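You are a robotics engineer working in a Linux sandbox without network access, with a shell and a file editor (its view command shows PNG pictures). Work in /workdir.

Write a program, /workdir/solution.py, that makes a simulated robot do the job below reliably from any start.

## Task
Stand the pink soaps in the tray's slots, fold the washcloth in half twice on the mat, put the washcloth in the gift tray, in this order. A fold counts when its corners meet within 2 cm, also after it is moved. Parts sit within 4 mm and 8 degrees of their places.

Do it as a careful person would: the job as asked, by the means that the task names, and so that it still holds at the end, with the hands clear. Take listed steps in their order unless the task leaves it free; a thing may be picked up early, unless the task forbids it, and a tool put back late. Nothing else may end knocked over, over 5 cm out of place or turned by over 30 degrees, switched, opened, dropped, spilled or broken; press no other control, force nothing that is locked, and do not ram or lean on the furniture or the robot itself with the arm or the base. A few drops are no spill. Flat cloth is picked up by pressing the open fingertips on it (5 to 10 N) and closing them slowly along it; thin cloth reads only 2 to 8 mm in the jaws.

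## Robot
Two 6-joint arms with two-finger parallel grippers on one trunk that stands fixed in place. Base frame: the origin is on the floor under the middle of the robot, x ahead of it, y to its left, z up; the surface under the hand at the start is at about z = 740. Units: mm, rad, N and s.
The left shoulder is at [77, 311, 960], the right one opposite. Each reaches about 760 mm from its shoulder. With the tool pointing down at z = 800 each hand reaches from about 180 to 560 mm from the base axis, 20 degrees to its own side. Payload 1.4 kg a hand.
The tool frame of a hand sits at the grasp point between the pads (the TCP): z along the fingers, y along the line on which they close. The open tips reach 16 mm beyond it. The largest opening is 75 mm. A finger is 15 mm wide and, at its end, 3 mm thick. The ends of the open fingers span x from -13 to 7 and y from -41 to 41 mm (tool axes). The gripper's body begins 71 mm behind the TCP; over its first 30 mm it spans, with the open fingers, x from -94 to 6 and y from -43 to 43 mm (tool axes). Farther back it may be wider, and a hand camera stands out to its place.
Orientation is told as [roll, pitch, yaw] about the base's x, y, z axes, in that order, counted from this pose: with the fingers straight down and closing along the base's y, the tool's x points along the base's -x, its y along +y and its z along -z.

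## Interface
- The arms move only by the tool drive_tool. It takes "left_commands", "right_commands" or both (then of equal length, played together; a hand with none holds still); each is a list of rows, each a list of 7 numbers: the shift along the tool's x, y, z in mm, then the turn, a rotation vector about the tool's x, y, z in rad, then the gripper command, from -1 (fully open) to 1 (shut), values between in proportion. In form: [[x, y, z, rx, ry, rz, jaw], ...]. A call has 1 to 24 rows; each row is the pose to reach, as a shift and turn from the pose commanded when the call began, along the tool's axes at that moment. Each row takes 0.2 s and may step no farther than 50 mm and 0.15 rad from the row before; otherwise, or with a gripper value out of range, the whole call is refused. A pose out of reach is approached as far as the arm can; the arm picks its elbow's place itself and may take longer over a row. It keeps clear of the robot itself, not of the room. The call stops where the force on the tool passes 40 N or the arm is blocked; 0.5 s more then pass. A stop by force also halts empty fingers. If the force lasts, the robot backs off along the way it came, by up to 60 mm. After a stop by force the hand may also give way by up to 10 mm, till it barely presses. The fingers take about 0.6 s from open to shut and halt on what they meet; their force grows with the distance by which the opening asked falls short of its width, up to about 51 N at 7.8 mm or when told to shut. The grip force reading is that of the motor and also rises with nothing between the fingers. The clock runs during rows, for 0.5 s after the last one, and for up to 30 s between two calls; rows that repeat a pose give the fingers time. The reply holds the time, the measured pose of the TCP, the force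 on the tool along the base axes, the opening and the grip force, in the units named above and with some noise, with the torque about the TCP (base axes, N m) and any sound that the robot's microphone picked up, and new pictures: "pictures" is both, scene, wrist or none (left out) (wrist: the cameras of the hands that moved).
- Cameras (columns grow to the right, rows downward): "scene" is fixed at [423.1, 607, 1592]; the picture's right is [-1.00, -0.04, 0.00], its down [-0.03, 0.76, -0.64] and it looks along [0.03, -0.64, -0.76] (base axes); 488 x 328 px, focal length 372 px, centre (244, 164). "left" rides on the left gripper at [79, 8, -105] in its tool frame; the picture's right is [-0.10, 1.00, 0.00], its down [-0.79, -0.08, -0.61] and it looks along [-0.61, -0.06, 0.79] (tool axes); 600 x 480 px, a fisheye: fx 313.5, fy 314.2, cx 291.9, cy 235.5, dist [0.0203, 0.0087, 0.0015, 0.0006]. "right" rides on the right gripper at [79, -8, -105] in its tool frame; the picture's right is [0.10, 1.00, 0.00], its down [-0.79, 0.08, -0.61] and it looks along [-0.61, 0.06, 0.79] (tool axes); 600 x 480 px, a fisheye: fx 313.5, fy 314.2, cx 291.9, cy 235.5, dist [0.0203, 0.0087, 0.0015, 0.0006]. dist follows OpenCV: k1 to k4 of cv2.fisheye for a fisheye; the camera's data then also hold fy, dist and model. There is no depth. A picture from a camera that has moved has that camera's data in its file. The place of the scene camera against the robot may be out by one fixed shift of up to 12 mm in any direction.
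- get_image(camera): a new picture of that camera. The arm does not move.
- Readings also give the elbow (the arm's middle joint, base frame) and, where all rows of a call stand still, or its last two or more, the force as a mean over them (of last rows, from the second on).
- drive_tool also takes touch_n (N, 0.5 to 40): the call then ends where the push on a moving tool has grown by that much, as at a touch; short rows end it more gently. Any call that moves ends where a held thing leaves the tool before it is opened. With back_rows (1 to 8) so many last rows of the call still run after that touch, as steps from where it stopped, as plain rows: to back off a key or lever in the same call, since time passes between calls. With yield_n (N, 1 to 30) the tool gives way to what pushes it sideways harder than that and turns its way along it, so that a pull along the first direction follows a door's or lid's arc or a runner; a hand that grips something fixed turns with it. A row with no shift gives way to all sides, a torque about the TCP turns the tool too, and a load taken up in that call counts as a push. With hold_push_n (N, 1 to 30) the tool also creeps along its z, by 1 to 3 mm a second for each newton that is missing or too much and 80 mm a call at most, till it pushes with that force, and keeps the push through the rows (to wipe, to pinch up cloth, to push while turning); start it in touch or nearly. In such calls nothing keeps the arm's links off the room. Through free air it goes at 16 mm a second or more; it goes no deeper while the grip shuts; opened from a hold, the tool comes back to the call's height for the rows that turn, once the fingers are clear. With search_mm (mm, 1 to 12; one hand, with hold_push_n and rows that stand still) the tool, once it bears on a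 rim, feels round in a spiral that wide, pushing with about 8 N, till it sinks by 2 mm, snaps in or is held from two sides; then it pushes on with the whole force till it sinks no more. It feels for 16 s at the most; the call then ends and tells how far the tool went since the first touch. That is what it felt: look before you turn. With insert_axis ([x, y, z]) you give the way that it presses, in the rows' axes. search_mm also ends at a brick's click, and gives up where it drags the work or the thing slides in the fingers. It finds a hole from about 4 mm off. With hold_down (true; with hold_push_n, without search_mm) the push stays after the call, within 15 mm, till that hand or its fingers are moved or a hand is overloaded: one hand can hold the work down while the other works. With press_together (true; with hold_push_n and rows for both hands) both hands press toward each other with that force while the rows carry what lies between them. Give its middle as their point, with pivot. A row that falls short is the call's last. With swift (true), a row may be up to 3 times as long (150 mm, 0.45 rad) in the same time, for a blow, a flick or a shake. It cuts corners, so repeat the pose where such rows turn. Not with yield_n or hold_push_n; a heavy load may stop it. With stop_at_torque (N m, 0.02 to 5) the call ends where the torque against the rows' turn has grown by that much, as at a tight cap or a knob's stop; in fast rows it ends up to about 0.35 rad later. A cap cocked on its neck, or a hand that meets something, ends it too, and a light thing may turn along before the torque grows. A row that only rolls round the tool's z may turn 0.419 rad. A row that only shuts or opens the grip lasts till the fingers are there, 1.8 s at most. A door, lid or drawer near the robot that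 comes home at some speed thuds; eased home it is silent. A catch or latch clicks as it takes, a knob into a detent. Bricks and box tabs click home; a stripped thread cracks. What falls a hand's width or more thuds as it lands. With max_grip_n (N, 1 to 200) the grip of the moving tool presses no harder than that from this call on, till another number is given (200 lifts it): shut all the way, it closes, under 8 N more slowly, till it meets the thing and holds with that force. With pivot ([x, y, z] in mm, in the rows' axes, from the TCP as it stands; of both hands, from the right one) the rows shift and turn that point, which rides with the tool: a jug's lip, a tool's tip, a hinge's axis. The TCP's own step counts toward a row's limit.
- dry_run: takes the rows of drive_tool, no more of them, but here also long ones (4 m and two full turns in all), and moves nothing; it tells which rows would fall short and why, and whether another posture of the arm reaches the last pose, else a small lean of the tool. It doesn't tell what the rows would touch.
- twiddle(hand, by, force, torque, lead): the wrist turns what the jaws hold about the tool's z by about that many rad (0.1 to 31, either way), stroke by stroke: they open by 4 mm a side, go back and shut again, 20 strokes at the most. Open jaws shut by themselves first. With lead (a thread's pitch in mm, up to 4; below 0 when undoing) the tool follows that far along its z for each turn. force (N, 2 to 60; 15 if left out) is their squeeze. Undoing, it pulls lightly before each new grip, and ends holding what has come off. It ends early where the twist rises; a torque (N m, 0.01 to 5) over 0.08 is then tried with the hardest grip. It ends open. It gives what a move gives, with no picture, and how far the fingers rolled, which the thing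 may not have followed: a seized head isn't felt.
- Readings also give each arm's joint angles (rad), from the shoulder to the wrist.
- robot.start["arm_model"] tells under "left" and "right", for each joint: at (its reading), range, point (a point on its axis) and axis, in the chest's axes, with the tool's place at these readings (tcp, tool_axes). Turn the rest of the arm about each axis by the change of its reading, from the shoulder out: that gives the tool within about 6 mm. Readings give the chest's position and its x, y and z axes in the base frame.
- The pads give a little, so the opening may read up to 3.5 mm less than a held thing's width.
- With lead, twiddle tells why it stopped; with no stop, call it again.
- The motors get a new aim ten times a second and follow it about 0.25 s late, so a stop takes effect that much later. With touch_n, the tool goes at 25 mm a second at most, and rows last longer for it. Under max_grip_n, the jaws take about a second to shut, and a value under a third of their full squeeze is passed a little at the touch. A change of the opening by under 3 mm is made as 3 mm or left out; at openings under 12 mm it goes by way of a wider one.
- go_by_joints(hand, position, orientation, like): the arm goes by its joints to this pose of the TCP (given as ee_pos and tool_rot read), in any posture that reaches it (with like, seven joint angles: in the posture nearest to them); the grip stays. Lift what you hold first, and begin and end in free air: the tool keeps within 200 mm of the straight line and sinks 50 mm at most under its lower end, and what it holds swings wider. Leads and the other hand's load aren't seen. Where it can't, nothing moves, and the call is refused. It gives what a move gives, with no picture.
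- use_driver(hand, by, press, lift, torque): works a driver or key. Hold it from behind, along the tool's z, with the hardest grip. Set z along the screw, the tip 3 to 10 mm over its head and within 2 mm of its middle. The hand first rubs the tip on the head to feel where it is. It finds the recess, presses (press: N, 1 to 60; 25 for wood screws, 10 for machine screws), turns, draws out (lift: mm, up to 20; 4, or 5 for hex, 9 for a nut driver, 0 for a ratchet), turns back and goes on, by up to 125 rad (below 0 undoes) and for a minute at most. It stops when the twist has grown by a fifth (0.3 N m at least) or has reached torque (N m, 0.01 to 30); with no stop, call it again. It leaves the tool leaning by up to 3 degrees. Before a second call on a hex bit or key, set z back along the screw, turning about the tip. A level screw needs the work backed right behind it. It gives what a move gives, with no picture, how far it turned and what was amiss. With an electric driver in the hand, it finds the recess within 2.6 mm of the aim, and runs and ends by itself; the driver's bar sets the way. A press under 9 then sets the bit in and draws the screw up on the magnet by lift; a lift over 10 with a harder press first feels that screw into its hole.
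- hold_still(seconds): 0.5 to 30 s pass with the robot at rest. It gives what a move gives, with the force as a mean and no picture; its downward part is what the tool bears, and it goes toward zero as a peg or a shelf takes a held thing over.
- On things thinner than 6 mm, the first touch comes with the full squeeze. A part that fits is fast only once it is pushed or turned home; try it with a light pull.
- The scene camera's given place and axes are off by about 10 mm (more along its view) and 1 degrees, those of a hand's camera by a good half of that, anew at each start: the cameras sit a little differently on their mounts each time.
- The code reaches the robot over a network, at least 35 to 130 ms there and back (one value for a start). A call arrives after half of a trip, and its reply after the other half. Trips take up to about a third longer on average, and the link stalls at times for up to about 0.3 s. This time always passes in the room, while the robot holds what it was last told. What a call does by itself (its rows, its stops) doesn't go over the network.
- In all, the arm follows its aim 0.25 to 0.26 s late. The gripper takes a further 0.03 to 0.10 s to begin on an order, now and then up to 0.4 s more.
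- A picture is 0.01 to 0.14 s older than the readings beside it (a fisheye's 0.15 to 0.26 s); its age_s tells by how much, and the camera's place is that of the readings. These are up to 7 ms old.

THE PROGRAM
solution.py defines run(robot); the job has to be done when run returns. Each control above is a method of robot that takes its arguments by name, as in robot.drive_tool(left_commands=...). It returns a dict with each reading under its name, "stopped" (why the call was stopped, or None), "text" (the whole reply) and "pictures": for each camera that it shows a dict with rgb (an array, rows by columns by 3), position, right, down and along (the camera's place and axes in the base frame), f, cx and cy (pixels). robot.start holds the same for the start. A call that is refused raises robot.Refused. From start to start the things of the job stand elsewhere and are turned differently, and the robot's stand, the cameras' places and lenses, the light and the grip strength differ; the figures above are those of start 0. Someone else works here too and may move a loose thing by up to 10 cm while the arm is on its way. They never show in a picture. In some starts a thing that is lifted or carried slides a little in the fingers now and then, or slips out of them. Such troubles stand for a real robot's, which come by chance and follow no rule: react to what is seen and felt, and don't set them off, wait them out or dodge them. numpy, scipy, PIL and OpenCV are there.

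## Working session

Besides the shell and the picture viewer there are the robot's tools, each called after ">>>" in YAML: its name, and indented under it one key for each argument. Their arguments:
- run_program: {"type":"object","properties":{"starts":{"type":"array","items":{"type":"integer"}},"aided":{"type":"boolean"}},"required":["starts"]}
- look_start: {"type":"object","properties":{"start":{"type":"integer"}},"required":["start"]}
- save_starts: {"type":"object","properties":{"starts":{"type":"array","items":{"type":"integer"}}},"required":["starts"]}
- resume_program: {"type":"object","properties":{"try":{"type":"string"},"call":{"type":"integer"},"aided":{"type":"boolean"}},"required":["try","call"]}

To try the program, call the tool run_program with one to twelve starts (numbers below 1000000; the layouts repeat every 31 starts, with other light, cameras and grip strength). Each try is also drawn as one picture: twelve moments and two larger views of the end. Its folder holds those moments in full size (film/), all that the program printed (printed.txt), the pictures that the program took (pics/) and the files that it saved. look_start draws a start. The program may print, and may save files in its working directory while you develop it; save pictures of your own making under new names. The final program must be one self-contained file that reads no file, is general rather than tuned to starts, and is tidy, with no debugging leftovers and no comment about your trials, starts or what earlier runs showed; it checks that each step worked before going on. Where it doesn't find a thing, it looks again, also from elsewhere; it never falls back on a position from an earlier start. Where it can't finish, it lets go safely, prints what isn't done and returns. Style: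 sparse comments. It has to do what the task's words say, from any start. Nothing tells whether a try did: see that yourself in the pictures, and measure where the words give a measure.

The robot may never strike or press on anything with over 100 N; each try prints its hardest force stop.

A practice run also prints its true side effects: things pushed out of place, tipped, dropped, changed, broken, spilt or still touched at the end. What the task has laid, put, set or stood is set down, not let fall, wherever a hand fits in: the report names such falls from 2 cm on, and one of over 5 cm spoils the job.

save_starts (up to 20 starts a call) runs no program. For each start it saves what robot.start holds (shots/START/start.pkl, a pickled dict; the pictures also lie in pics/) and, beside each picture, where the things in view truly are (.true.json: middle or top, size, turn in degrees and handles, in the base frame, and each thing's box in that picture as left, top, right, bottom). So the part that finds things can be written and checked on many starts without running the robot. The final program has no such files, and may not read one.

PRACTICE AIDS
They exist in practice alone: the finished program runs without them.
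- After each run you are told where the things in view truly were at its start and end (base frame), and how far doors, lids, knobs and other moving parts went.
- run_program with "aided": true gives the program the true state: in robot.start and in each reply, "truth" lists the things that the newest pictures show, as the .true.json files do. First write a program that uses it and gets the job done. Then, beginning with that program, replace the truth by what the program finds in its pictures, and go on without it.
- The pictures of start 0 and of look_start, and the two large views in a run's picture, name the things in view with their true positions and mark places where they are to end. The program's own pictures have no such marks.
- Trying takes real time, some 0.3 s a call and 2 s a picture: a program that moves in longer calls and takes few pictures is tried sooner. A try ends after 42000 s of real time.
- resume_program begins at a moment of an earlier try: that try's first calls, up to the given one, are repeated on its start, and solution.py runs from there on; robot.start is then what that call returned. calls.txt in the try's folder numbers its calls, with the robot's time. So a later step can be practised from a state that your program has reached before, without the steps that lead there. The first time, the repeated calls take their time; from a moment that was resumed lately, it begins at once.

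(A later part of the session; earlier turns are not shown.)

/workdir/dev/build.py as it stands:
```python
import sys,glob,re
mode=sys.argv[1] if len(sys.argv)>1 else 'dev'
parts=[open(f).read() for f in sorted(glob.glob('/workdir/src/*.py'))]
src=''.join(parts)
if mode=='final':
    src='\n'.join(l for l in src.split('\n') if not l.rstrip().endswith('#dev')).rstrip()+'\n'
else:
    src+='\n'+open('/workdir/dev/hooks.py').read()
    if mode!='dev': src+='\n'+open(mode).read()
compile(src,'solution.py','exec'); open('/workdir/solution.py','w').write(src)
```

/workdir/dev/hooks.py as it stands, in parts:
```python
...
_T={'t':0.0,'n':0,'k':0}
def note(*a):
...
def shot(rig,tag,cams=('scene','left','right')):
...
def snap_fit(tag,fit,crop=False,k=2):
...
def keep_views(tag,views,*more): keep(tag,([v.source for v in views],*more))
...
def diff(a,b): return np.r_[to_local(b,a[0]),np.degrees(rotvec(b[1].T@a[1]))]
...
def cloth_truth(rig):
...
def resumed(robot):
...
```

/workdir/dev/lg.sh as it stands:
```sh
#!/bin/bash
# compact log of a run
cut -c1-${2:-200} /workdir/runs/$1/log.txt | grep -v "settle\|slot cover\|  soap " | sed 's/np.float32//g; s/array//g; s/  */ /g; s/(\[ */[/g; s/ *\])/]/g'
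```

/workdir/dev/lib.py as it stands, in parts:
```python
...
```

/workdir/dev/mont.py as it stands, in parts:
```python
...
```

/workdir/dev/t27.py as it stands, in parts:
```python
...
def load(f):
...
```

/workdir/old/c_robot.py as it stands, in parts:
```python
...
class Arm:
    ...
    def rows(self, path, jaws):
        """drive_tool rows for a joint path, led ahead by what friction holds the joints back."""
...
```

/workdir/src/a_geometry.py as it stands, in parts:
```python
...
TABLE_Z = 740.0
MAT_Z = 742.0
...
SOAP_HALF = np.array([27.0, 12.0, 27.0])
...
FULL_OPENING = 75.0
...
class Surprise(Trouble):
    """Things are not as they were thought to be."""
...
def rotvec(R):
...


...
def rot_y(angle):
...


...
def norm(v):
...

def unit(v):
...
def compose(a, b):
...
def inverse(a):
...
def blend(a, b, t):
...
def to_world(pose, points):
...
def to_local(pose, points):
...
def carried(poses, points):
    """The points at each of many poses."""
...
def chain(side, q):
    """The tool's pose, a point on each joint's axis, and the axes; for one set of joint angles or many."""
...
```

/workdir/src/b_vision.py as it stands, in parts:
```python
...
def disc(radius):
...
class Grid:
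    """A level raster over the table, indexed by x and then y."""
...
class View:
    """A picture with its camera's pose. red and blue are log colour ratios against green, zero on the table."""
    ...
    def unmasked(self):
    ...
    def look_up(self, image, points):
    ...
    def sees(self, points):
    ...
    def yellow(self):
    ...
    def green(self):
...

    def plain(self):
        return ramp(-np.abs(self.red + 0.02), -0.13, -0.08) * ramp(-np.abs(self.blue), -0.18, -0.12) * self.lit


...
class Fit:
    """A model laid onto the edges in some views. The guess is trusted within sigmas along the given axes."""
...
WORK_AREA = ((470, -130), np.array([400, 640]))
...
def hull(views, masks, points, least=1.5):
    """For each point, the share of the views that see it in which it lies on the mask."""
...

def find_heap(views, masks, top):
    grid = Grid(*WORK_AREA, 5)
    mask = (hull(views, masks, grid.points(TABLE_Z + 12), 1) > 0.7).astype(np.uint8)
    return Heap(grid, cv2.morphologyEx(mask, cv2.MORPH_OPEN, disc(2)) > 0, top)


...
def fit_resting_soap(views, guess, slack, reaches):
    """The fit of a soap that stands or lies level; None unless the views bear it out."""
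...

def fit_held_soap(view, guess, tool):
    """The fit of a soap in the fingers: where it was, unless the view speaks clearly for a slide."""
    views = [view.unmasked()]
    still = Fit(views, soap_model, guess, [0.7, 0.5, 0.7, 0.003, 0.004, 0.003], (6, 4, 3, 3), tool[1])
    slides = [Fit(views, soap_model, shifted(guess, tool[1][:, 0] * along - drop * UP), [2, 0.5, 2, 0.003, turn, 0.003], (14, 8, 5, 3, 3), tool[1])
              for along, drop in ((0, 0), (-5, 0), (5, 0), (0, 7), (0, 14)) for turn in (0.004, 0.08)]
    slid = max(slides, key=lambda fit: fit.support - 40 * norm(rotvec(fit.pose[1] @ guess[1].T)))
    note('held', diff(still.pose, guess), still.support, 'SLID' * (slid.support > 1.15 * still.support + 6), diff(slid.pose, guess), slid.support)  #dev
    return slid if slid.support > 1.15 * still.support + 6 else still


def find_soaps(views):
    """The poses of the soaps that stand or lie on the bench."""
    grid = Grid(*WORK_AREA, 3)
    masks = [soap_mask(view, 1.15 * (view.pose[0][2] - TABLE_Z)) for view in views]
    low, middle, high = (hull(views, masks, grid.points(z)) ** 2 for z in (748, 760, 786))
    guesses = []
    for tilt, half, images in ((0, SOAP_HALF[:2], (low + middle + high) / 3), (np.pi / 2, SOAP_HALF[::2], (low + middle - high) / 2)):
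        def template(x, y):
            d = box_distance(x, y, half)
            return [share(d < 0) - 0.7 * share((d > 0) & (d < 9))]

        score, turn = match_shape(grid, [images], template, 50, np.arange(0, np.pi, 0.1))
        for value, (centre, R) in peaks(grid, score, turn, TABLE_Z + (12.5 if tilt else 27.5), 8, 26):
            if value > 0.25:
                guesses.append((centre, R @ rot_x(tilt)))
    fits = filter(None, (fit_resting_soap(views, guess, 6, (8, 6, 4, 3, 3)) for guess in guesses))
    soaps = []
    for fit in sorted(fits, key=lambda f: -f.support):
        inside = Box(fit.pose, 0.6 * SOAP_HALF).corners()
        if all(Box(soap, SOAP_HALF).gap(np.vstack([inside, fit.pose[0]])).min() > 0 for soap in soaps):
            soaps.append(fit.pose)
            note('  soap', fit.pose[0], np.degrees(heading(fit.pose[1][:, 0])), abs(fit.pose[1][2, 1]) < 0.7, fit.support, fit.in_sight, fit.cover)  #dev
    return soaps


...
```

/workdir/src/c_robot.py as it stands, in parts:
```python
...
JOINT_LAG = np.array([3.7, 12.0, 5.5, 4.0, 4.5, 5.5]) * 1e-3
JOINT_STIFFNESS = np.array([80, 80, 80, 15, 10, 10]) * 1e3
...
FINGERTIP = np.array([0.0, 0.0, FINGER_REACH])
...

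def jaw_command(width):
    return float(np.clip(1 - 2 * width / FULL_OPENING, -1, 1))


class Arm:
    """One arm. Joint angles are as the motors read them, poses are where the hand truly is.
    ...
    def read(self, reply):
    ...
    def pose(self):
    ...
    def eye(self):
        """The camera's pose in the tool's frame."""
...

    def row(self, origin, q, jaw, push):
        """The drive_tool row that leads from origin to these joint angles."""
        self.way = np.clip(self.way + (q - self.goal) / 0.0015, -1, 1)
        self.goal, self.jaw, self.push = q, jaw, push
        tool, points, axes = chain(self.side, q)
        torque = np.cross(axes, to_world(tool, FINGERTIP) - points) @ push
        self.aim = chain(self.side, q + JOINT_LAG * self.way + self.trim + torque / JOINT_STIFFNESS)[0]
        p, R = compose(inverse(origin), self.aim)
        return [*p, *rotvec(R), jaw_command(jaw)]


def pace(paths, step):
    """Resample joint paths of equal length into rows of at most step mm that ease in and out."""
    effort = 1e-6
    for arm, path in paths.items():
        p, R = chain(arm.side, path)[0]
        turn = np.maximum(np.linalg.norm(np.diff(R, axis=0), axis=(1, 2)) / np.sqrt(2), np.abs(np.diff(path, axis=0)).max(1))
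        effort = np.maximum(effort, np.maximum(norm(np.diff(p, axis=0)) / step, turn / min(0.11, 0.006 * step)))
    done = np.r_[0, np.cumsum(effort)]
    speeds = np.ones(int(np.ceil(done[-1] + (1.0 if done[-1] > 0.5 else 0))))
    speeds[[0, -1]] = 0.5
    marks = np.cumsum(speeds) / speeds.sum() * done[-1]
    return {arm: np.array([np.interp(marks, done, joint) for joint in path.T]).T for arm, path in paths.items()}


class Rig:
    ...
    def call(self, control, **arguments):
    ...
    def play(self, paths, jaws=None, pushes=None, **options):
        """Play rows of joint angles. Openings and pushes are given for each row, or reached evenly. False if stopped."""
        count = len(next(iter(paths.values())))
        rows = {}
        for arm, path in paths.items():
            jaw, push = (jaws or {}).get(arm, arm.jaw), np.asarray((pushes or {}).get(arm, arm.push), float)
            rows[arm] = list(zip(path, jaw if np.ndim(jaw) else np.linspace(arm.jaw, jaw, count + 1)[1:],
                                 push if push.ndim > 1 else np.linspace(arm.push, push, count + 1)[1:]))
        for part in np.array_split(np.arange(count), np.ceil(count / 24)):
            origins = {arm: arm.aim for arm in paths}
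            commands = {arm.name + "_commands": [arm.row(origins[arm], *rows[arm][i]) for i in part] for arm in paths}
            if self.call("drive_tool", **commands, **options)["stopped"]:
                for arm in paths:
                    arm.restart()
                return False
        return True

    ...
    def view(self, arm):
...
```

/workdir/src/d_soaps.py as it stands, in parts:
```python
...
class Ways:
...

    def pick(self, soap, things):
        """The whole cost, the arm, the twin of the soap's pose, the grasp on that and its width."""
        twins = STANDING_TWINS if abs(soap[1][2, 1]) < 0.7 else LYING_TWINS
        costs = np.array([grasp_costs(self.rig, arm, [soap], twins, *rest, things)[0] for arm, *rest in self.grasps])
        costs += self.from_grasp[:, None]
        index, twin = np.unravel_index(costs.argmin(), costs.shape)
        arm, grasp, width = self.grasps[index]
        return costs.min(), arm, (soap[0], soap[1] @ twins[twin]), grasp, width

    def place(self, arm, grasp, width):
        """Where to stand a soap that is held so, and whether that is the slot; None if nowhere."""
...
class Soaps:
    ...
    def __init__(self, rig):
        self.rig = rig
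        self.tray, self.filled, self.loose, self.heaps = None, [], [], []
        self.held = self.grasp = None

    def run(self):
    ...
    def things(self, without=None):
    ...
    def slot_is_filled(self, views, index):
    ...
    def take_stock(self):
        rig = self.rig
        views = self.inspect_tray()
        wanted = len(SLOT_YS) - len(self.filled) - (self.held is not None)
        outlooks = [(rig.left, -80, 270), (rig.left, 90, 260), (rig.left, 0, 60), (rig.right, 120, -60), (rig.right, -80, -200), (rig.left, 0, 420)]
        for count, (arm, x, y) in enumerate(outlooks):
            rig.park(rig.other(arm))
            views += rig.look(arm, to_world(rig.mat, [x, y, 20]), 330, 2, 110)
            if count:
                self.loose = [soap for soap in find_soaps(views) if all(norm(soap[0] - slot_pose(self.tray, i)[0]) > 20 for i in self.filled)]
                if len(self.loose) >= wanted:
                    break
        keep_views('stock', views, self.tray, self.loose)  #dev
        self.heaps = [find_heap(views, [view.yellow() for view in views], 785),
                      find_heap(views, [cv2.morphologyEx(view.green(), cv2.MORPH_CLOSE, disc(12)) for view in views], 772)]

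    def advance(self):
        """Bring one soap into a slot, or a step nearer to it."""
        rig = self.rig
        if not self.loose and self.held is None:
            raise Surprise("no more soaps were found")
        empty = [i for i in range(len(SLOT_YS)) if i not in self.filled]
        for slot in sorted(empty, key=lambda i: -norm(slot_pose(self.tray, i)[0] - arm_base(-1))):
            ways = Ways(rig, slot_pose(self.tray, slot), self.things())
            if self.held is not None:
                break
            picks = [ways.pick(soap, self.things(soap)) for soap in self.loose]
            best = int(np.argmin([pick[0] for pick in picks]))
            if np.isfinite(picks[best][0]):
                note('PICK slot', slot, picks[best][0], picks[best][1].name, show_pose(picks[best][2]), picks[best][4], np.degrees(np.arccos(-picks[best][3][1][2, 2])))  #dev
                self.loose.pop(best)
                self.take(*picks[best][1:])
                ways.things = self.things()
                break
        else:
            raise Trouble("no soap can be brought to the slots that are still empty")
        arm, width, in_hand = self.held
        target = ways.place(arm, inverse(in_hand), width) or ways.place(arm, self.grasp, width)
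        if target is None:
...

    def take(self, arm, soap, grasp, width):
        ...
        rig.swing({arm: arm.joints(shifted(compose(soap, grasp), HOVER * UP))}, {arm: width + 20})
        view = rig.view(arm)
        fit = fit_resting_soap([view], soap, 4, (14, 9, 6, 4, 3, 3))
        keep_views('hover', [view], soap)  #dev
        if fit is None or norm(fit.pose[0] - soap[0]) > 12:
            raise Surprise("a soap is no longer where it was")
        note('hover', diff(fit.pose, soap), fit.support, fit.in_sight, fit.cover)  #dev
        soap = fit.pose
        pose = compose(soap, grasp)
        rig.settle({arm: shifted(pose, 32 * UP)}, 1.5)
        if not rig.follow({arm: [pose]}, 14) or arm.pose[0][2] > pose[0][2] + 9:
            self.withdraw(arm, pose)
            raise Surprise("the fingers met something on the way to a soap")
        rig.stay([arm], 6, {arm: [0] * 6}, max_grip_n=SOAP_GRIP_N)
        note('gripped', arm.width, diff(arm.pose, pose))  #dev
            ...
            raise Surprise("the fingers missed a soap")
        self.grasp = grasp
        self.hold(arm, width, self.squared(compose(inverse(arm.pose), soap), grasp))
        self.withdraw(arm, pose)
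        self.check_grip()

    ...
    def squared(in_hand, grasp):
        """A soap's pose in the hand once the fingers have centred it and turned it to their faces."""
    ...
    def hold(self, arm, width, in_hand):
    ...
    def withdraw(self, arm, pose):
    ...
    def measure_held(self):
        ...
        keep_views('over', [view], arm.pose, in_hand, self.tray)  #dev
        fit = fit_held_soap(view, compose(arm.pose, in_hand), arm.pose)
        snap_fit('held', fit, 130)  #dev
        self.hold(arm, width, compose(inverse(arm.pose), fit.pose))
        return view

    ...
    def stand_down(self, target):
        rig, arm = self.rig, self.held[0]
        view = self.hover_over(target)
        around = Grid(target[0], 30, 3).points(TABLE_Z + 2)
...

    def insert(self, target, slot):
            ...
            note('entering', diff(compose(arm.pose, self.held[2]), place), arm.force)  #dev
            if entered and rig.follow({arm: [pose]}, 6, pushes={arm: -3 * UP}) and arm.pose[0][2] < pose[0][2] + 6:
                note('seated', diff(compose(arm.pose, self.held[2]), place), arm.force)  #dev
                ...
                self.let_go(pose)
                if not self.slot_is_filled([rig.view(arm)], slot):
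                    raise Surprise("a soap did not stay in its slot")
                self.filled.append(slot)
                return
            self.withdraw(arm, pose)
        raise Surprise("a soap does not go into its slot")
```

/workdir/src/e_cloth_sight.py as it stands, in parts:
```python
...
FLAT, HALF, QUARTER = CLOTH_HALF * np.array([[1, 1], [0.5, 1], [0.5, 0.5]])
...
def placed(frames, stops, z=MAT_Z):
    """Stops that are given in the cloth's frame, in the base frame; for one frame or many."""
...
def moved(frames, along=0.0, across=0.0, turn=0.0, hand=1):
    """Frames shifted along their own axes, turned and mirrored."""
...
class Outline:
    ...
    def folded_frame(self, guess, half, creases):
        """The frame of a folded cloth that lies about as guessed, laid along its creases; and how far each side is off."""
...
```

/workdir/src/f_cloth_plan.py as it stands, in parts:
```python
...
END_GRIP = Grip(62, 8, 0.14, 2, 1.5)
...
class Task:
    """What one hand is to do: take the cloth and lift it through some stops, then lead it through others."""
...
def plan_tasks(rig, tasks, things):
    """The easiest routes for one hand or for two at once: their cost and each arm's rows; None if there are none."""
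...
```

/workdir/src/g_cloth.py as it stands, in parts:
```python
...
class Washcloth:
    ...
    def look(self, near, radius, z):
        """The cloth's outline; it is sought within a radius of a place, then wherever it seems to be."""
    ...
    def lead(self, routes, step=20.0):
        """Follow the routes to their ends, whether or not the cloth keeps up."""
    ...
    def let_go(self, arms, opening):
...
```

```bash
cd /workdir
python3 - <<'EOF'
import re
p='/workdir/src/b_vision.py'; s=open(p).read()
old=s[s.index('def fit_held_soap'):s.index('def find_soaps')]
new='''class Pattern:
    """The stripes on a soap as one view shows them, by which it is followed in later ones."""

    def __init__(self, view, soap):
        faces = []
        for axis, sign in itertools.product(range(3), (-1, 1)):
            spans = [[sign * half] if i == axis else np.arange(-2 - half, half + 2.1) for i, half in enumerate(SOAP_HALF)]
            faces += [[*point, *sign * np.eye(3)[axis]] for point in itertools.product(*spans)]
        self.points, self.normals = np.hsplit(np.array(faces), 2)
        self.shades = view.look_up(view.pinkness(), to_world(soap, self.points))
        self.known = self.facing(view, soap) & view.sees(to_world(soap, self.points))

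    def facing(self, view, soap):
        return (unit(to_local(soap, view.pose[0]) - self.points) * self.normals).sum(1) > 0.3

    def follow(self, view, guess, axes, turns=True, above=-np.inf):
        """The soap's pose, sought by shifts along some axes and turns about the second of them."""
        use = self.known & self.facing(view, guess) & (self.points[:, 2] > above)
        image, shades = view.pinkness(), unit(self.shades[use] - self.shades[use].mean())

        def poses(moves):
            return guess[0] + moves[..., :3] @ axes.T, axes @ rot_y(moves[..., 3] * turns / 50) @ axes.T @ guess[1]

        def misses(moves):
            seen = view.look_up(image, carried(poses(moves), self.points[use]))
            return np.c_[unit(seen - seen.mean(1, keepdims=True)) - shades, 0.01 * moves]

        moves = np.array(list(itertools.product(np.arange(-15, 16, 1.5), [0], np.arange(-15, 19, 1.5), [0])))
        move = moves[norm(misses(moves)).argmin()]
        for _ in range(20):
            miss = misses(move + 0.25 * np.vstack([np.zeros(4), np.eye(4), -np.eye(4)]))
            move = move - np.clip(np.linalg.lstsq(2 * (miss[1:5] - miss[5:]).T, miss[0], rcond=None)[0], -1, 1)
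        note('  pattern', diff(poses(move), guess), 1 - miss[0] @ miss[0] / 2, use.sum())  #dev
        return poses(move)


'''
s=s.replace(old,new)
s=s.replace('''    def plain(self):''','''    def pinkness(self):
        return np.maximum(self.red + 0.8 * self.blue, 0) * self.lit

    def plain(self):''')
s=s.replace('''def find_heap(views, masks, top):
    grid = Grid(*WORK_AREA, 5)
    mask = (hull(views, masks, grid.points(TABLE_Z + 12), 1) > 0.7).astype(np.uint8)
''','''def without_holes(mask):
    filled = np.zeros(mask.shape, np.float32)
    for contour in cv2.findContours(cv2.morphologyEx(np.uint8(mask > 0.5), cv2.MORPH_CLOSE, disc(12)), cv2.RETR_EXTERNAL, cv2.CHAIN_APPROX_SIMPLE)[0]:
        cv2.fillConvexPoly(filled, cv2.convexHull(contour), 1)
    return filled


def find_heap(views, masks, top):
    grid = Grid(*WORK_AREA, 5)
    mask = (hull(views, masks, grid.points(TABLE_Z + 18), 1) > 0.6).astype(np.uint8)
''')
open(p,'w').write(s)

p='/workdir/src/d_soaps.py'; s=open(p).read()
s=s.replace("[cv2.morphologyEx(view.green(), cv2.MORPH_CLOSE, disc(12)) for view in views], 772)]","[without_holes(view.green() * view.open) for view in views], 772)]\n        note('heaps', [int(h.mask.sum() * 25) for h in self.heaps])  #dev")
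s=s.replace("self.held = self.grasp = None\n","self.held = self.grasp = self.pattern = None\n        self.blocked = []\n")
s=s.replace('''    def pick(self, soap, things):
        """The whole cost, the arm, the twin of the soap's pose, the grasp on that and its width."""
''','''    def pick(self, soap, things, blocked):
        """The whole cost, the arm, the twin of the soap's pose, the grasp on that and its width. Poses like the blocked ones cost more."""
''')
s=s.replace('''        costs += self.from_grasp[:, None]
''','''        costs += self.from_grasp[:, None]
        turns = soap[1] @ twins @ np.array([grasp[1] for _, grasp, _ in self.grasps])[:, None]
        for p, R in blocked:
            costs += 3 * (norm(p - soap[0]) < 60) * ((turns * R).sum((-1, -2)) > 2.3)
''')
s=s.replace("ways.pick(soap, self.things(soap))","ways.pick(soap, self.things(soap), self.blocked)")
s=s.replace('''            self.withdraw(arm, pose)
            raise Surprise("the fingers met''','''            self.blocked.append(pose)
            self.withdraw(arm, pose)
            raise Surprise("the fingers met''')
s=s.replace('''        self.grasp = grasp
        self.hold(arm, width, self.squared(compose(inverse(arm.pose), soap), grasp))
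''','''        close = rig.view(arm)
        keep_views('closed', [close], arm.pose, soap, grasp)  #dev
        guess = Pattern(view, soap).follow(close, compose(arm.pose, self.squared(compose(inverse(arm.pose), soap), grasp)), arm.pose[1], turns=False)
        fit = Fit([close.unmasked()], soap_model, guess, [0.7, 0.5, 0.7, 0.003, 0.004, 0.003], (4, 3, 3), arm.pose[1])
        note('in hand', diff(fit.pose, soap), fit.support)  #dev
        self.grasp, self.pattern = grasp, Pattern(close, fit.pose)
        self.hold(arm, width, compose(inverse(arm.pose), fit.pose))
''')
s=s.replace('''        fit = fit_held_soap(view, compose(arm.pose, in_hand), arm.pose)
        snap_fit('held', fit, 130)  #dev
        self.hold(arm, width, compose(inverse(arm.pose), fit.pose))
''','''        self.hold(arm, width, compose(inverse(arm.pose), self.pattern.follow(view, compose(arm.pose, in_hand), arm.pose[1])))
''')
s=s.replace('''        rig, arm = self.rig, self.held[0]
        model = functools''','''        rig, (arm, width, _) = self.rig, self.held
        model = functools''')
s=s.replace('''arm.pose[0][2] < pose[0][2] + 6:''','''arm.pose[0][2] < pose[0][2] + 5:''')
s=s.replace('''                if not self.slot_is_filled([rig.view(arm)], slot):
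                    raise Surprise("a soap did not stay in its slot")
                self.filled.append(slot)
                return
            self.withdraw(arm, pose)
''','''                view = rig.view(arm)
                keep_views('released', [view], arm.pose, place)  #dev
                if not self.slot_is_filled([view], slot):
                    raise Surprise("a soap did not stay in its slot")
                soap = self.pattern.follow(view, place, arm.pose[1], above=5)
                if soap[0][2] < place[0][2] + 6:
                    self.filled.append(slot)
                    return
                note('SITS HIGH')  #dev
                self.take(arm, soap, self.grasp, width)
            else:
                self.withdraw(arm, pose)
''')
open(p,'w').write(s)

p='/workdir/src/c_robot.py'; s=open(p).read()
old=s[s.index('    def row(self, origin'):s.index('def pace(')]
new='''    def lead_to(self, q, jaw, push):
        """The command that leads on to these joint angles: a pose and an opening."""
        self.way = np.clip(self.way + (q - self.goal) / 0.0015, -1, 1)
        self.goal, self.jaw, self.push = q, jaw, push
        tool, points, axes = chain(self.side, q)
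        torque = np.cross(axes, to_world(tool, FINGERTIP) - points) @ push
        self.aim = chain(self.side, q + JOINT_LAG * self.way + self.trim + torque / JOINT_STIFFNESS)[0]
        return self.aim, jaw


def row(origin, pose, opening):
    p, R = compose(inverse(origin), pose)
    return [*p, *rotvec(R), float(np.clip(1 - 2 * opening / FULL_OPENING, -1, 1))]


def rows_needed(a, b):
    return int(max(norm(b[0] - a[0]) / 48, norm(rotvec(b[1] @ a[1].T)) / 0.125)) + 1


'''
s=s.replace(old,new)
s=s.replace('''def jaw_command(width):
    return float(np.clip(1 - 2 * width / FULL_OPENING, -1, 1))


''','')
old=s[s.index("        rows = {}\n        for arm, path in paths.items():"):s.index("            if self.call(\"drive_tool\"")]
new='''        stops = {}
        for arm, path in paths.items():
            jaw, push = (jaws or {}).get(arm, arm.jaw), np.asarray((pushes or {}).get(arm, arm.push), float)
            stops[arm] = [(arm.aim, arm.jaw), *map(arm.lead_to, path, jaw if np.ndim(jaw) else np.linspace(arm.jaw, jaw, count + 1)[1:],
                                                   push if push.ndim > 1 else np.linspace(arm.push, push, count + 1)[1:])]
        splits = np.max([[rows_needed(a[0], b[0]) for a, b in zip(own, own[1:])] for own in stops.values()], axis=0)
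        stops = {arm: own[:1] + [(blend(a[0], b[0], (k + 1) / n), b[1]) for a, b, n in zip(own, own[1:], splits) for k in range(n)]
                 for arm, own in stops.items()}
        for part in np.array_split(np.arange(splits.sum()), np.ceil(splits.sum() / 24)):
            commands = {arm.name + "_commands": [row(own[part[0]][0], *own[i + 1]) for i in part] for arm, own in stops.items()}
'''
s=s.replace(old,new)
open(p,'w').write(s)
EOF
grep -n "row\b" src/f_cloth_plan.py | head -20; sed -i 's/^def row(origin, pose, opening)/def drive_row(origin, pose, opening)/; s/\[row(own\[part/[drive_row(own[part/' src/c_robot.py; cat dev/mock.py exp/e22.py; grep -n "sample(" src/b_vision.py | head -3
```

```text
30:    def opened(self, row, width):
31:        """The row from which the fingers, at that width, shut onto the given one."""
33:            return row
34:        out = -np.sign(row[5]) * direction(row[3] + np.pi / 2)
35:        return row + np.r_[out * (max(width, 8) / 2 - 4), np.sin(self.tilt) * max(width, 8) / 2, 0, 0, 0]
50:def raised(row, by):
51:    return row + np.r_[by * UP, 0, 0, 0]
# python3 dev/mock.py exp/x.py [start]: runs an experiment against a kinematic dummy (pictures = those of the start) to catch crashes
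exec(open('/workdir/dev/lib.py').read())
S=int(sys.argv[2]) if len(sys.argv)>2 else 0
st=pickle.load(open(f'/workdir/shots/{S}/start.pkl','rb'))
class Rb:
    start=st; rows=0
    def get_image(s,camera): return {'stopped':None,'text':'','pictures':st['pictures'],'truth':things(S)}
    def hold_still(s,**k): return {'stopped':None,'text':''}
    def drive_tool(s,**k):
        for n,v in k.items():
            if not n.endswith('commands'): continue
            v=np.array(v); d=np.diff(np.vstack([np.zeros(7),v]),axis=0); assert norm(d[:,:3]).max()<50 and norm(d[:,3:6]).max()<0.15 and len(v)<=24,(d)
        Rb.rows+=len(v)+2.5
        return {'stopped':None,'text':'','left_gripper_force':50,'right_gripper_force':50}
_p=Rig.play
def play(s,paths,*a,**k):
    r=_p(s,paths,*a,**k)
    for arm in paths: arm.q=arm.goal; arm.width=max(arm.jaw,5)
    return r
Rig.play=play
exec(open(sys.argv[1]).read())
if '-v' not in sys.argv: note=lambda *a:None
t=time.time(); run(Rb()); print('ok',time.time()-t,'sim s',Rb.rows*0.2)
def run(robot):
    rig,w=resumed(robot)
    w.frame=np.array([465.05,19.16,0,1])
    for _ in range(4):
        if w.advance() or w.folds==0: break
    rig.park(*rig.arms)
3:def sample(image, pixels):
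41:        return sample(image.astype(np.float32), np.atleast_2d(index[..., ::-1])).reshape(index.shape[:-1])
88:        grey, colour = sample(self.grey, pixels).ravel(), sample(chroma, pixels).reshape(-1, 2)
```

```bash
cd /workdir && cat > dev/t34.py <<'EOF'
exec(open('/workdir/dev/lib.py').read())
for run in sys.argv[1:]:
    H=sorted(glob.glob(run+'/k*_hover.pkl'))
    for f in sorted(glob.glob(run+'/k*_over.pkl')):
        hv=pickle.load(open([x for x in H if x<f][-1],'rb')); v0=View(*hv[0][0]); f0=fit_resting_soap([v0],hv[1],4,(14,9,6,4,3,3))
        d=pickle.load(open(f,'rb')); v=View(*d[0][0]); g=compose(d[1],d[2]); t=time.time()
        Pattern(v0,f0.pose).follow(v,g,d[1][1])
print(time.time()-t)
for f in ('runs/039_start3/k009_stock.pkl','runs/039_start5/k004_stock.pkl','runs/033_start12/k004_stock.pkl','runs/033_start4/k004_stock.pkl'):
    d=pickle.load(open(f,'rb')); views=[View(*s) for s in d[0]]
    for h in (find_heap(views, [without_holes(v.green()*v.open) for v in views], 772),find_heap(views, [v.yellow() for v in views], 772)): print(h.mask.sum()*25, h.grid.xy[h.mask].min(0), h.grid.xy[h.mask].max(0))
EOF
python3 dev/t34.py runs/039_start5 runs/039_start1
cat > exp/e24.py <<'EOF'
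def run(robot):
    rig,w=resumed(robot)
    w.frame=np.array(FRAME); w.folds=1
    o=w.look(w.frame[:2],150,MAT_Z+6)
    half,off=o.folded_frame(w.frame,HALF,[0]); half=moved(half,across=(off[1]-off[3])/2)
    _T['frame']=half; note('HALF',cloth_truth(rig))
    way=[(94,0),(80,36),(35,95),(-15,160),(-55,212),(-20,170),(20,122),(0,108),(-35,88),(-68,55),(-89,26)]
    arm=rig.right
    stops=placed(half,[(-8,y,z,np.pi/2) for y,z in way])
    plan=plan_tasks(rig,[Task(arm,END_GRIP,stops[:2],stops[2:])],w.things()); rows=plan[1][arm]
    w.take(END_GRIP,{arm:rows},o)
    for a,b in ((0,4),(4,6),(6,10)):
        w.lead({arm:rows[a:b+1]}); shot(rig,'at%d'%b,('scene','right'))
    w.let_go([arm],40); note('DONE',cloth_truth(rig)); shot(rig,'end',('scene','right'))
EOF
grep -n "FOLD 2\|folded?\|FOLD 1\|plan" runs/037_start0/log.txt | cut -c1-200 | head
```

```text
  pattern [-3.49  0.1   1.18 -0.    0.81 -0.  ] 0.97 1711
  pattern [-0.25 -0.04 -7.15  0.   -3.33  0.  ] 0.84 1711
  pattern [-0.49  0.18  0.54 -0.    0.31  0.  ] 0.86 3422
  pattern [-2.56 -0.88 -6.31  0.   -1.34  0.  ] 0.87 1711
  pattern [-0.04  1.85 -6.24  2.27 -0.   -0.  ] 0.94 5192
  pattern [-1.65  0.43  0.64  0.    0.04  0.  ] 0.92 3422
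  pattern [-0.58 -1.08 -0.63 -0.15 -0.   -0.  ] 0.92 5192
  pattern [ 0.54  0.01  1.05 -0.62 -0.   -0.  ] 0.94 3481
  pattern [-1.1   1.04 -6.16  0.   -1.2  -0.  ] 0.99 938
0.09391617774963379
5225 [395. 240.] [500. 295.]
30025 [ 315. -130.] [525. 115.]
5625 [390. 300.] [495. 355.]
30600 [300. -65.] [500. 180.]
6000 [340. 295.] [445. 355.]
27100 [255. -75.] [425. 165.]
5675 [ 565. -135.] [660. -35.]
29250 [ 305. -475.] [ 475. -235.]
5:[11 396s]   plan [444.98  -0.77  -0.     1.   468.89   6.21  -0.06   1.  ] cost 1.95 0.19 [('left', [[-94.0, 20.0], [-90.0, 20.0]]), ('right', [[86.0, 10.0], [90.0, 10.0]])]
6:[12 396s] FOLD 1 C (-136,135,10) (111,135,3) (91,-141,3) (-137,-125,7) span 359
12:[33 437s]   folded? [453.16  -2.33   0.01   1.  ] [0.05 4.73 4.95 1.34] [[-2.0, 1.0], [0.0, 6.0], [3.0, 7.0], [-0.0, 3.0]]
13:[33 437s]   plan [453.14  -0.63   0.01   1.     0.  ] cost 0.15 0.12 [('left', [[1.0, 20.0], [1.0, 20.0]])]
14:[34 437s] FOLD 2 C (-68,140,12) (-64,136,3) (-63,-141,6) (-73,-133,16) span 281
20:[55 470s]   folded? [454.34 -65.43   0.04   1.  ] [-0.25  0.03  5.98  9.81] [[-1.0, 5.0], [-1.0, 2.0], [4.0, 8.0], [6.0, 11.0]]
21:[55 470s]   plan [ 494.36 -290.62   -0.22    1.  ] cost 0.03 0.03 [('right', [[2.0, 10.0], [-12.0, 10.0]])]
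28:[76 500s]   folded? [ 501.97 -275.91   -0.23    1.  ] [-0.17 -0.05  6.82  5.23] [[-2.0, 4.0], [-2.0, 1.0], [5.0, 9.0], [3.0, 7.0]]
```

```bash
cd /workdir && sed -i '1i FRAME=[453.14,-0.63,0.01,1]' exp/e24.py && sed -i 's/arm=rig.right/arm=rig.left/' exp/e24.py && python3 dev/build.py exp/e24.py
```

```text
(no output)
```

>>> resume_program:
  try: "037_start0"
  call: 254
  aided: true

```text
start 0: the program ran to its end; ended at 488 s after 48 calls; force stops 0; side effects: none; picture: runs/040_start0/film.png
truly, at the start (base frame, mm): gift tray middle [533.0, -296.0, 756.0], turned -12.0 degrees; guest soap middle [344.0, 283.0, 767.0], turned -115.0 degrees; guest soap middle [536.0, 206.0, 767.0], turned -7.0 degrees; guest soap middle [369.0, 190.0, 767.0], turned -35.0 degrees; guest soap middle [522.0, 152.0, 767.0], turned 161.0 degrees; washcloth middle [441.0, -27.0, 760.0], its own corners [[454.0, -25.0, 745.0], [529.0, -109.0, 745.0], [321.0, -20.0, 745.0], [446.0, 112.0, 746.0]], 40% lying open; mat top [488.0, -40.0, 742.0], turned -90.0 degrees; gift tray top [500.0, -289.0, 746.0], turned -12.0 degrees; brown mailer right front ear middle [369.0, 433.0, 741.0], turned to -0.0 degrees (shut 90.0, open 0.0); brown mailer front wall middle [368.0, 540.0, 741.0], turned to 0.0 degrees (shut 90.0, open 0.0); brown mailer right outer wall middle [447.0, 424.0, 741.0], turned to -0.0 degrees (shut 90.0, open 0.0); brown mailer right wall top middle [447.0, 393.0, 741.0], turned to -0.0 degrees (shut 90.0, open 0.0); brown mailer middle [447.0, 540.0, 741.0], turned -90.0 degrees; brown mailer right inner wall middle [447.0, 363.0, 741.0], turned to -0.0 degrees (shut 90.0, open 0.0); brown mailer left front ear middle [369.0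, 647.0, 741.0], turned to -0.0 degrees (shut 90.0, open 0.0); banded soap bar middle [448.0, 270.0, 755.0], turned -4.0 degrees
truly, at the end (base frame, mm): gift tray middle [531.0, -296.0, 756.0], turned -12.0 degrees; guest soap middle [638.0, -243.0, 774.0], turned 167.0 degrees; guest soap middle [617.0, -340.0, 773.0], turned 167.0 degrees; guest soap middle [606.0, -389.0, 772.0], turned 167.0 degrees; guest soap middle [628.0, -292.0, 773.0], turned -13.0 degrees; washcloth middle [453.0, -68.0, 755.0], its own corners [[391.0, -143.0, 761.0], [393.0, -117.0, 765.0], [395.0, -140.0, 746.0], [384.0, -132.0, 753.0]], 27% lying open; mat top [488.0, -40.0, 742.0], turned -90.0 degrees; gift tray top [498.0, -288.0, 746.0], turned -12.0 degrees; banded soap bar middle [448.0, 270.0, 755.0], turned -4.0 degrees
truly, parts that move: brown mailer right front ear turns from 90 (shut) to 0 (open) degrees: -0 at the start, -0 to -0 on the way, -0 at the end; brown mailer front wall turns from 90 (shut) to 0 (open) degrees: 0 at the start, 0 to 0 on the way, 0 at the end; brown mailer right outer wall turns from 90 (shut) to 0 (open) degrees: -0 at the start, -0 to -0 on the way, -0 at the end; brown mailer right wall top turns from 90 (shut) to 0 (open) degrees: -0 at the start, -0 to -0 on the way, -0 at the end; brown mailer right inner wall turns from 90 (shut) to 0 (open) degrees: -0 at the start, -0 to -0 on the way, -0 at the end; brown mailer left front ear turns from 90 (shut) to 0 (open) degrees: -0 at the start, -0 to -0 on the way, -0 at the end; brown mailer right back ear turns from 90 (shut) to 0 (open) degrees: 0 at the start, 0 to 0 on the way, 0 at the end; brown mailer right lid wing turns from 90 (shut) to 0 (open) degrees: 0 at the start, 0 to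 0 on the way, 0 at the end
```

```bash
cd /workdir; dev/lg.sh 040_start0 220; python3 dev/mont.py 040_start0 'd*[at0-9d].jpg' 2 0.65
```

```text
[10 448s] look right [451.31 -1.4 ] 39760 True [0.71 0.84 0.89 0.99 3.9 ] C (384,139,12) (388,135,3) (392,-142,6) (382,-135,16) span 281
[10 448s] folded? [453.72 -1.38 0.01 1. ] [0.05 4.91 4.58 2.06] [[-2.0, 1.0], [-1.0, 6.0], [2.0, 6.0], [1.0, 3.0]]
[11 448s] HALF C (-68,140,12) (-64,136,3) (-64,-141,6) (-73,-134,16) span 281
[18 461s] pressed ([-5.88, 1.6], [-5.11, 2.15, -6.54], np.float64(8.8))
[22 466s] pressed ([0.73, 1.76], [-4.92, 3.79, -6.03], np.float64(8.8))
[26 471s] pressed ([-1.49, 0.87], [-5.7 , 2.8 , -6.34], np.float64(9.6))
[28 473s] shut (7.1, [0.37, 7.64, 0.05]) C (-53,134,17) (-48,129,10) (-64,-140,7) (-73,-130,16) span 274
[31 478s] led (6.7, [-0.02, -1.11, 1.]) C (-59,-26,222) (-54,-31,216) (-64,-140,4) (-74,-134,12) span 114
[33 478s] at4 ('l', [438, -54, 969], 6.7, [-6, 7, -4] ('r', [271, -321, 1009], 74.8, [0, 0, -1] [[398, -26, 964], [403, -31, 958], [395, -140, 746], [384, -134, 754]] 0.19 977.00
[36 481s] led (6.7, [-0.47, 0.33, 2.99]) C (-59,50,133) (-54,45,127) (-64,-140,7) (-73,-132,16) span 190
[38 481s] at6 ('l', [437, 22, 881], 6.7, [5, -4, 0] ('r', [271, -321, 1009], 74.8, [1, 0, 0] [[397, 49, 875], [402, 45, 869], [395, -140, 749], [385, -132, 758]] 0.32 888.00
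[41 485s] led (6.7, [-0.58, 3.16, 2.67]) C (-62,-62,38) (-56,-64,31) (-64,-140,6) (-73,-132,15) span 78
[43 485s] at10 ('l', [438, -84, 784], 6.7, [-5, 7, 2] ('r', [271, -321, 1009], 74.8, [0, 0, 0] [[396, -62, 780], [403, -64, 773], [395, -140, 748], [385, -132, 757]] 0.26 803.00
[46 488s] DONE C (-68,-143,19) (-65,-117,23) (-64,-140,4) (-74,-132,11) span 26
[48 488s] end ('l', [439, -89, 852], 39.9, [2, -2, -2] ('r', [271, -321, 1009], 74.8, [0, 0, 0] [[391, -143, 761], [393, -117, 765], [395, -140, 746], [384, -132, 753]] 0.27 784.00
4 (960, 1994, 3)
```

View /workdir/out/a.png

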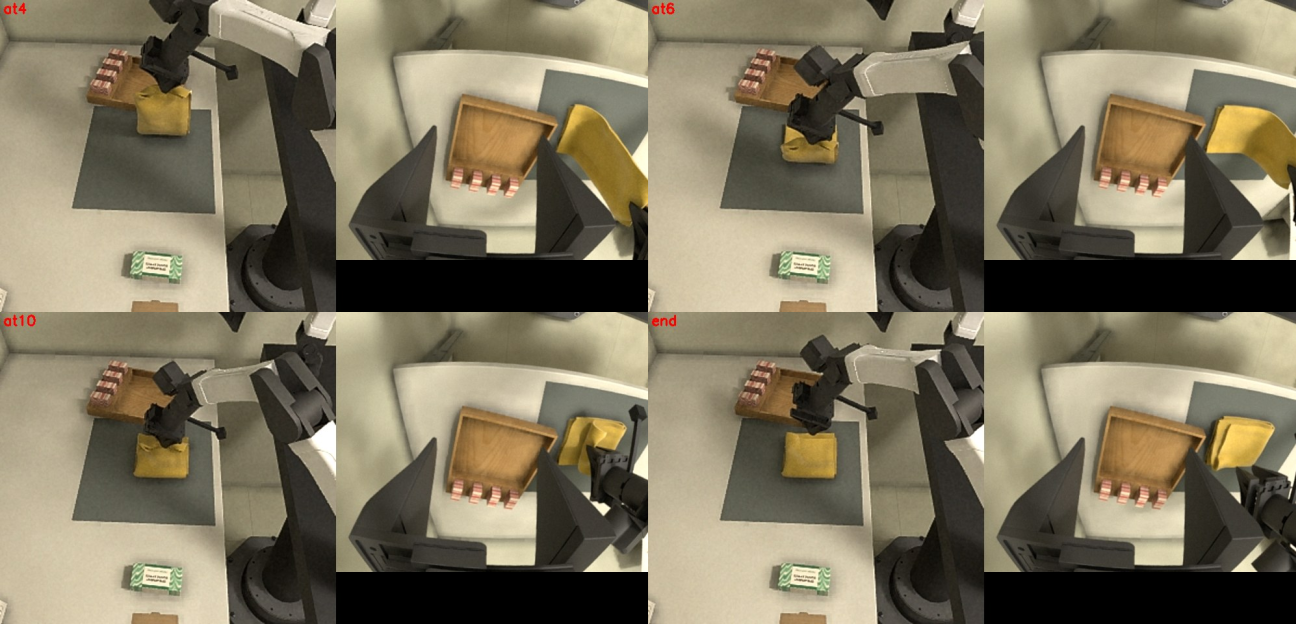

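```bash
cd /workdir && python3 - <<'EOF'
s=open('exp/e24.py').read()
s=s.replace("way=[(94,0),(80,36),(35,95),(-15,160),(-55,212),(-20,170),(20,122),(0,108),(-35,88),(-68,55),(-89,26)]","way=[(94,0),(80,36),(35,95),(-15,160),(-55,212),(-85,255),(-65,215),(-25,165),(25,122),(0,108),(-35,88),(-68,55),(-89,26)]")
s=s.replace("((0,4),(4,6),(6,10))","((0,5),(5,6),(6,8),(8,12))").replace("rig.left","rig.left")
s=s.replace("    w.take(","    END_GRIP.tolerance=8\n    w.take(")
open('exp/e24.py','w').write(s)
EOF
python3 dev/build.py exp/e24.py
```

```text
(no output)
```

>>> resume_program:
  try: "037_start0"
  call: 254
  aided: true

```text
start 0: the program ran to its end; ended at 480 s after 44 calls; force stops 0; side effects: none; picture: runs/041_start0/film.png
truly, at the start (base frame, mm): gift tray middle [533.0, -296.0, 756.0], turned -12.0 degrees; guest soap middle [344.0, 283.0, 767.0], turned -115.0 degrees; guest soap middle [536.0, 206.0, 767.0], turned -7.0 degrees; guest soap middle [369.0, 190.0, 767.0], turned -35.0 degrees; guest soap middle [522.0, 152.0, 767.0], turned 161.0 degrees; washcloth middle [441.0, -27.0, 760.0], its own corners [[454.0, -25.0, 745.0], [529.0, -109.0, 745.0], [321.0, -20.0, 745.0], [446.0, 112.0, 746.0]], 40% lying open; mat top [488.0, -40.0, 742.0], turned -90.0 degrees; gift tray top [500.0, -289.0, 746.0], turned -12.0 degrees; brown mailer right front ear middle [369.0, 433.0, 741.0], turned to -0.0 degrees (shut 90.0, open 0.0); brown mailer front wall middle [368.0, 540.0, 741.0], turned to 0.0 degrees (shut 90.0, open 0.0); brown mailer right outer wall middle [447.0, 424.0, 741.0], turned to -0.0 degrees (shut 90.0, open 0.0); brown mailer right wall top middle [447.0, 393.0, 741.0], turned to -0.0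 degrees (shut 90.0, open 0.0); brown mailer middle [447.0, 540.0, 741.0], turned -90.0 degrees; brown mailer right inner wall middle [447.0, 363.0, 741.0], turned to -0.0 degrees (shut 90.0, open 0.0); brown mailer left front ear middle [369.0, 647.0, 741.0], turned to -0.0 degrees (shut 90.0, open 0.0); banded soap bar middle [448.0, 270.0, 755.0], turned -4.0 degrees
truly, at the end (base frame, mm): gift tray middle [531.0, -296.0, 756.0], turned -12.0 degrees; guest soap middle [638.0, -243.0, 774.0], turned 167.0 degrees; guest soap middle [617.0, -340.0, 773.0], turned 167.0 degrees; guest soap middle [606.0, -389.0, 772.0], turned 167.0 degrees; guest soap middle [628.0, -292.0, 773.0], turned -13.0 degrees; washcloth middle [451.0, -62.0, 760.0], its own corners [[401.0, -136.0, 750.0], [400.0, -114.0, 787.0], [391.0, -69.0, 745.0], [374.0, -101.0, 745.0]], 25% lying open; mat top [488.0, -40.0, 742.0], turned -90.0 degrees; gift tray top [498.0, -288.0, 746.0], turned -12.0 degrees; banded soap bar middle [448.0, 270.0, 755.0], turned -4.0 degrees
truly, parts that move: brown mailer right front ear turns from 90 (shut) to 0 (open) degrees: -0 at the start, -0 to -0 on the way, -0 at the end; brown mailer front wall turns from 90 (shut) to 0 (open) degrees: 0 at the start, 0 to 0 on the way, 0 at the end; brown mailer right outer wall turns from 90 (shut) to 0 (open) degrees: -0 at the start, -0 to -0 on the way, -0 at the end; brown mailer right wall top turns from 90 (shut) to 0 (open) degrees: -0 at the start, -0 to -0 on the way, -0 at the end; brown mailer right inner wall turns from 90 (shut) to 0 (open) degrees: -0 at the start, -0 to -0 on the way, -0 at the end; brown mailer left front ear turns from 90 (shut) to 0 (open) degrees: -0 at the start, -0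 to -0 on the way, -0 at the end; brown mailer right back ear turns from 90 (shut) to 0 (open) degrees: 0 at the start, 0 to 0 on the way, 0 at the end; brown mailer right lid wing turns from 90 (shut) to 0 (open) degrees: 0 at the start, 0 to 0 on the way, 0 at the end
```

```bash
cd /workdir && dev/lg.sh 041_start0 220 | grep -v "] at\|] end"; python3 dev/mont.py 041_start0 'd*[at0-9d].jpg' 2 0.65
```

```text
[10 447s] look right [451.31 -1.32] 39725 True [0.66 0.67 0.74 1.14 3.96] C (384,139,12) (388,135,3) (392,-142,6) (382,-135,16) span 281
[10 447s] folded? [453.54 -1.3 0.01 1. ] [0.05 5.02 4.4 2.25] [[-3.0, 1.0], [0.0, 6.0], [3.0, 5.0], [2.0, 3.0]]
[11 447s] HALF C (-69,140,12) (-65,136,3) (-63,-141,6) (-73,-134,16) span 281
[17 459s] pressed ([-6.28, 3.92], [-4.21, 2.2 , -5.79], np.float64(7.1))
[19 461s] shut (7.1, [-2.4 , 8.09, -0.27]) C (-55,125,10) (-54,118,4) (-63,-139,7) (-74,-129,16) span 265
[22 466s] led (6.9, [0.71, 1.43, 1.28]) C (-59,-65,258) (-57,-73,253) (-63,-79,4) (-73,-102,22) span 39
[27 469s] led (6.9, [0.18, 2.2 , 1.19]) C (-60,-44,217) (-57,-52,212) (-68,-73,3) (-86,-99,3) span 60
[32 472s] led (6.9, [-0.64, 3.37, 3.56]) C (-60,46,127) (-58,38,122) (-67,-66,3) (-84,-101,3) span 149
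[37 476s] led (6.9, [1.42, 2.56, 8.42]) C (-58,-70,39) (-54,-74,34) (-66,-69,3) (-84,-101,3) span 41
[42 480s] DONE C (-57,-137,8) (-58,-115,45) (-66,-69,3) (-84,-101,3) span 68
5 (1440, 1994, 3)
```

View /workdir/out/a.png

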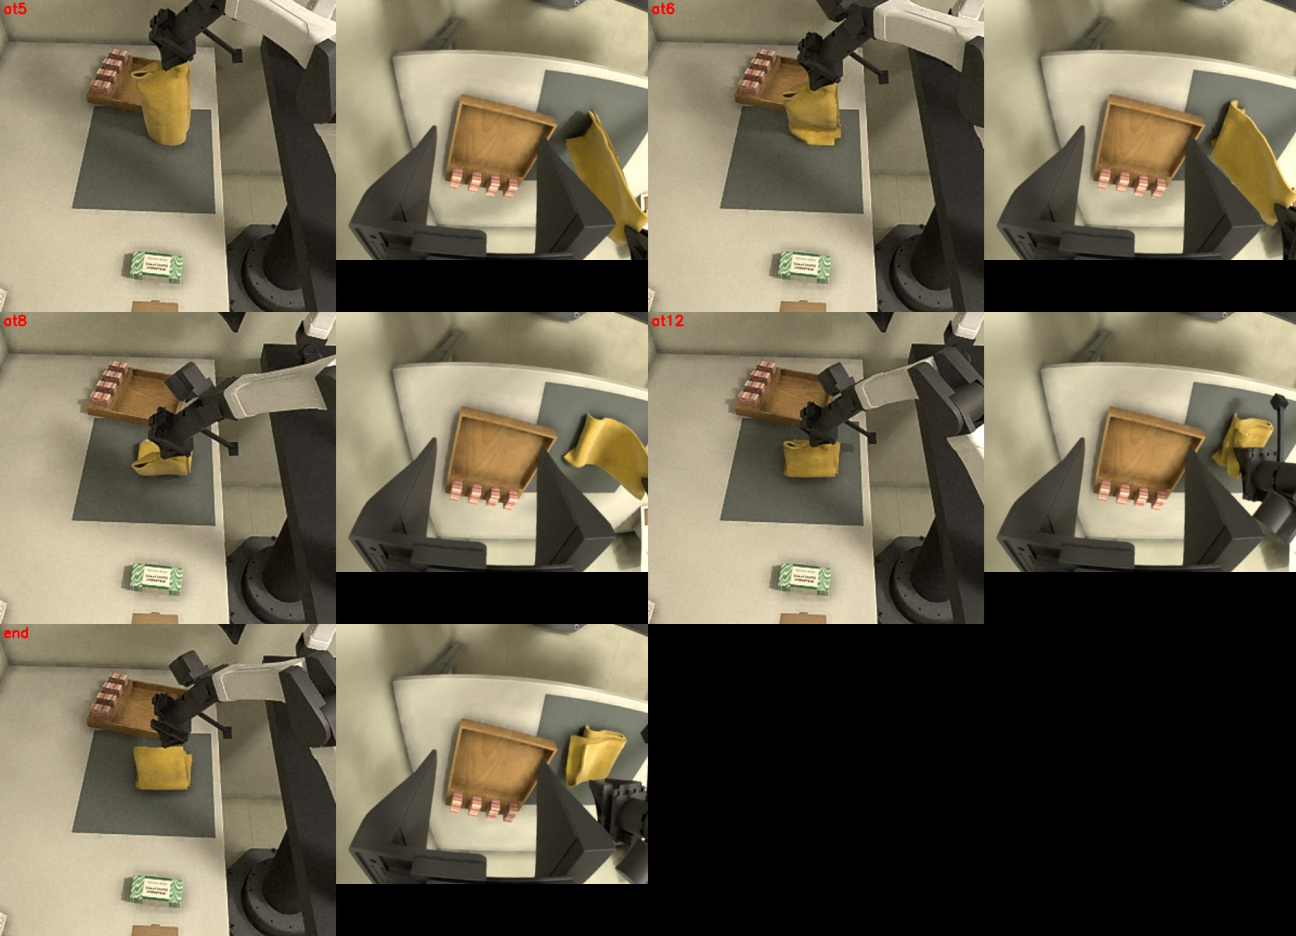

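```bash
cd /workdir && python3 - <<'EOF'
import re
s=open('exp/e24.py').read()
s=re.sub(r"way=\[.*\]","way=[(94,0),(80,36),(35,95),(-15,160),(-50,212),(-45,238),(-10,218),(15,170),(35,122),(10,108),(-25,88),(-58,55),(-75,26)]",s)
s=s.replace("((0,5),(5,6),(6,8),(8,12))","((0,5),(5,6),(6,7),(7,8),(8,12))")
open('exp/e24.py','w').write(s)
EOF
python3 dev/build.py exp/e24.py
```

```text
(no output)
```

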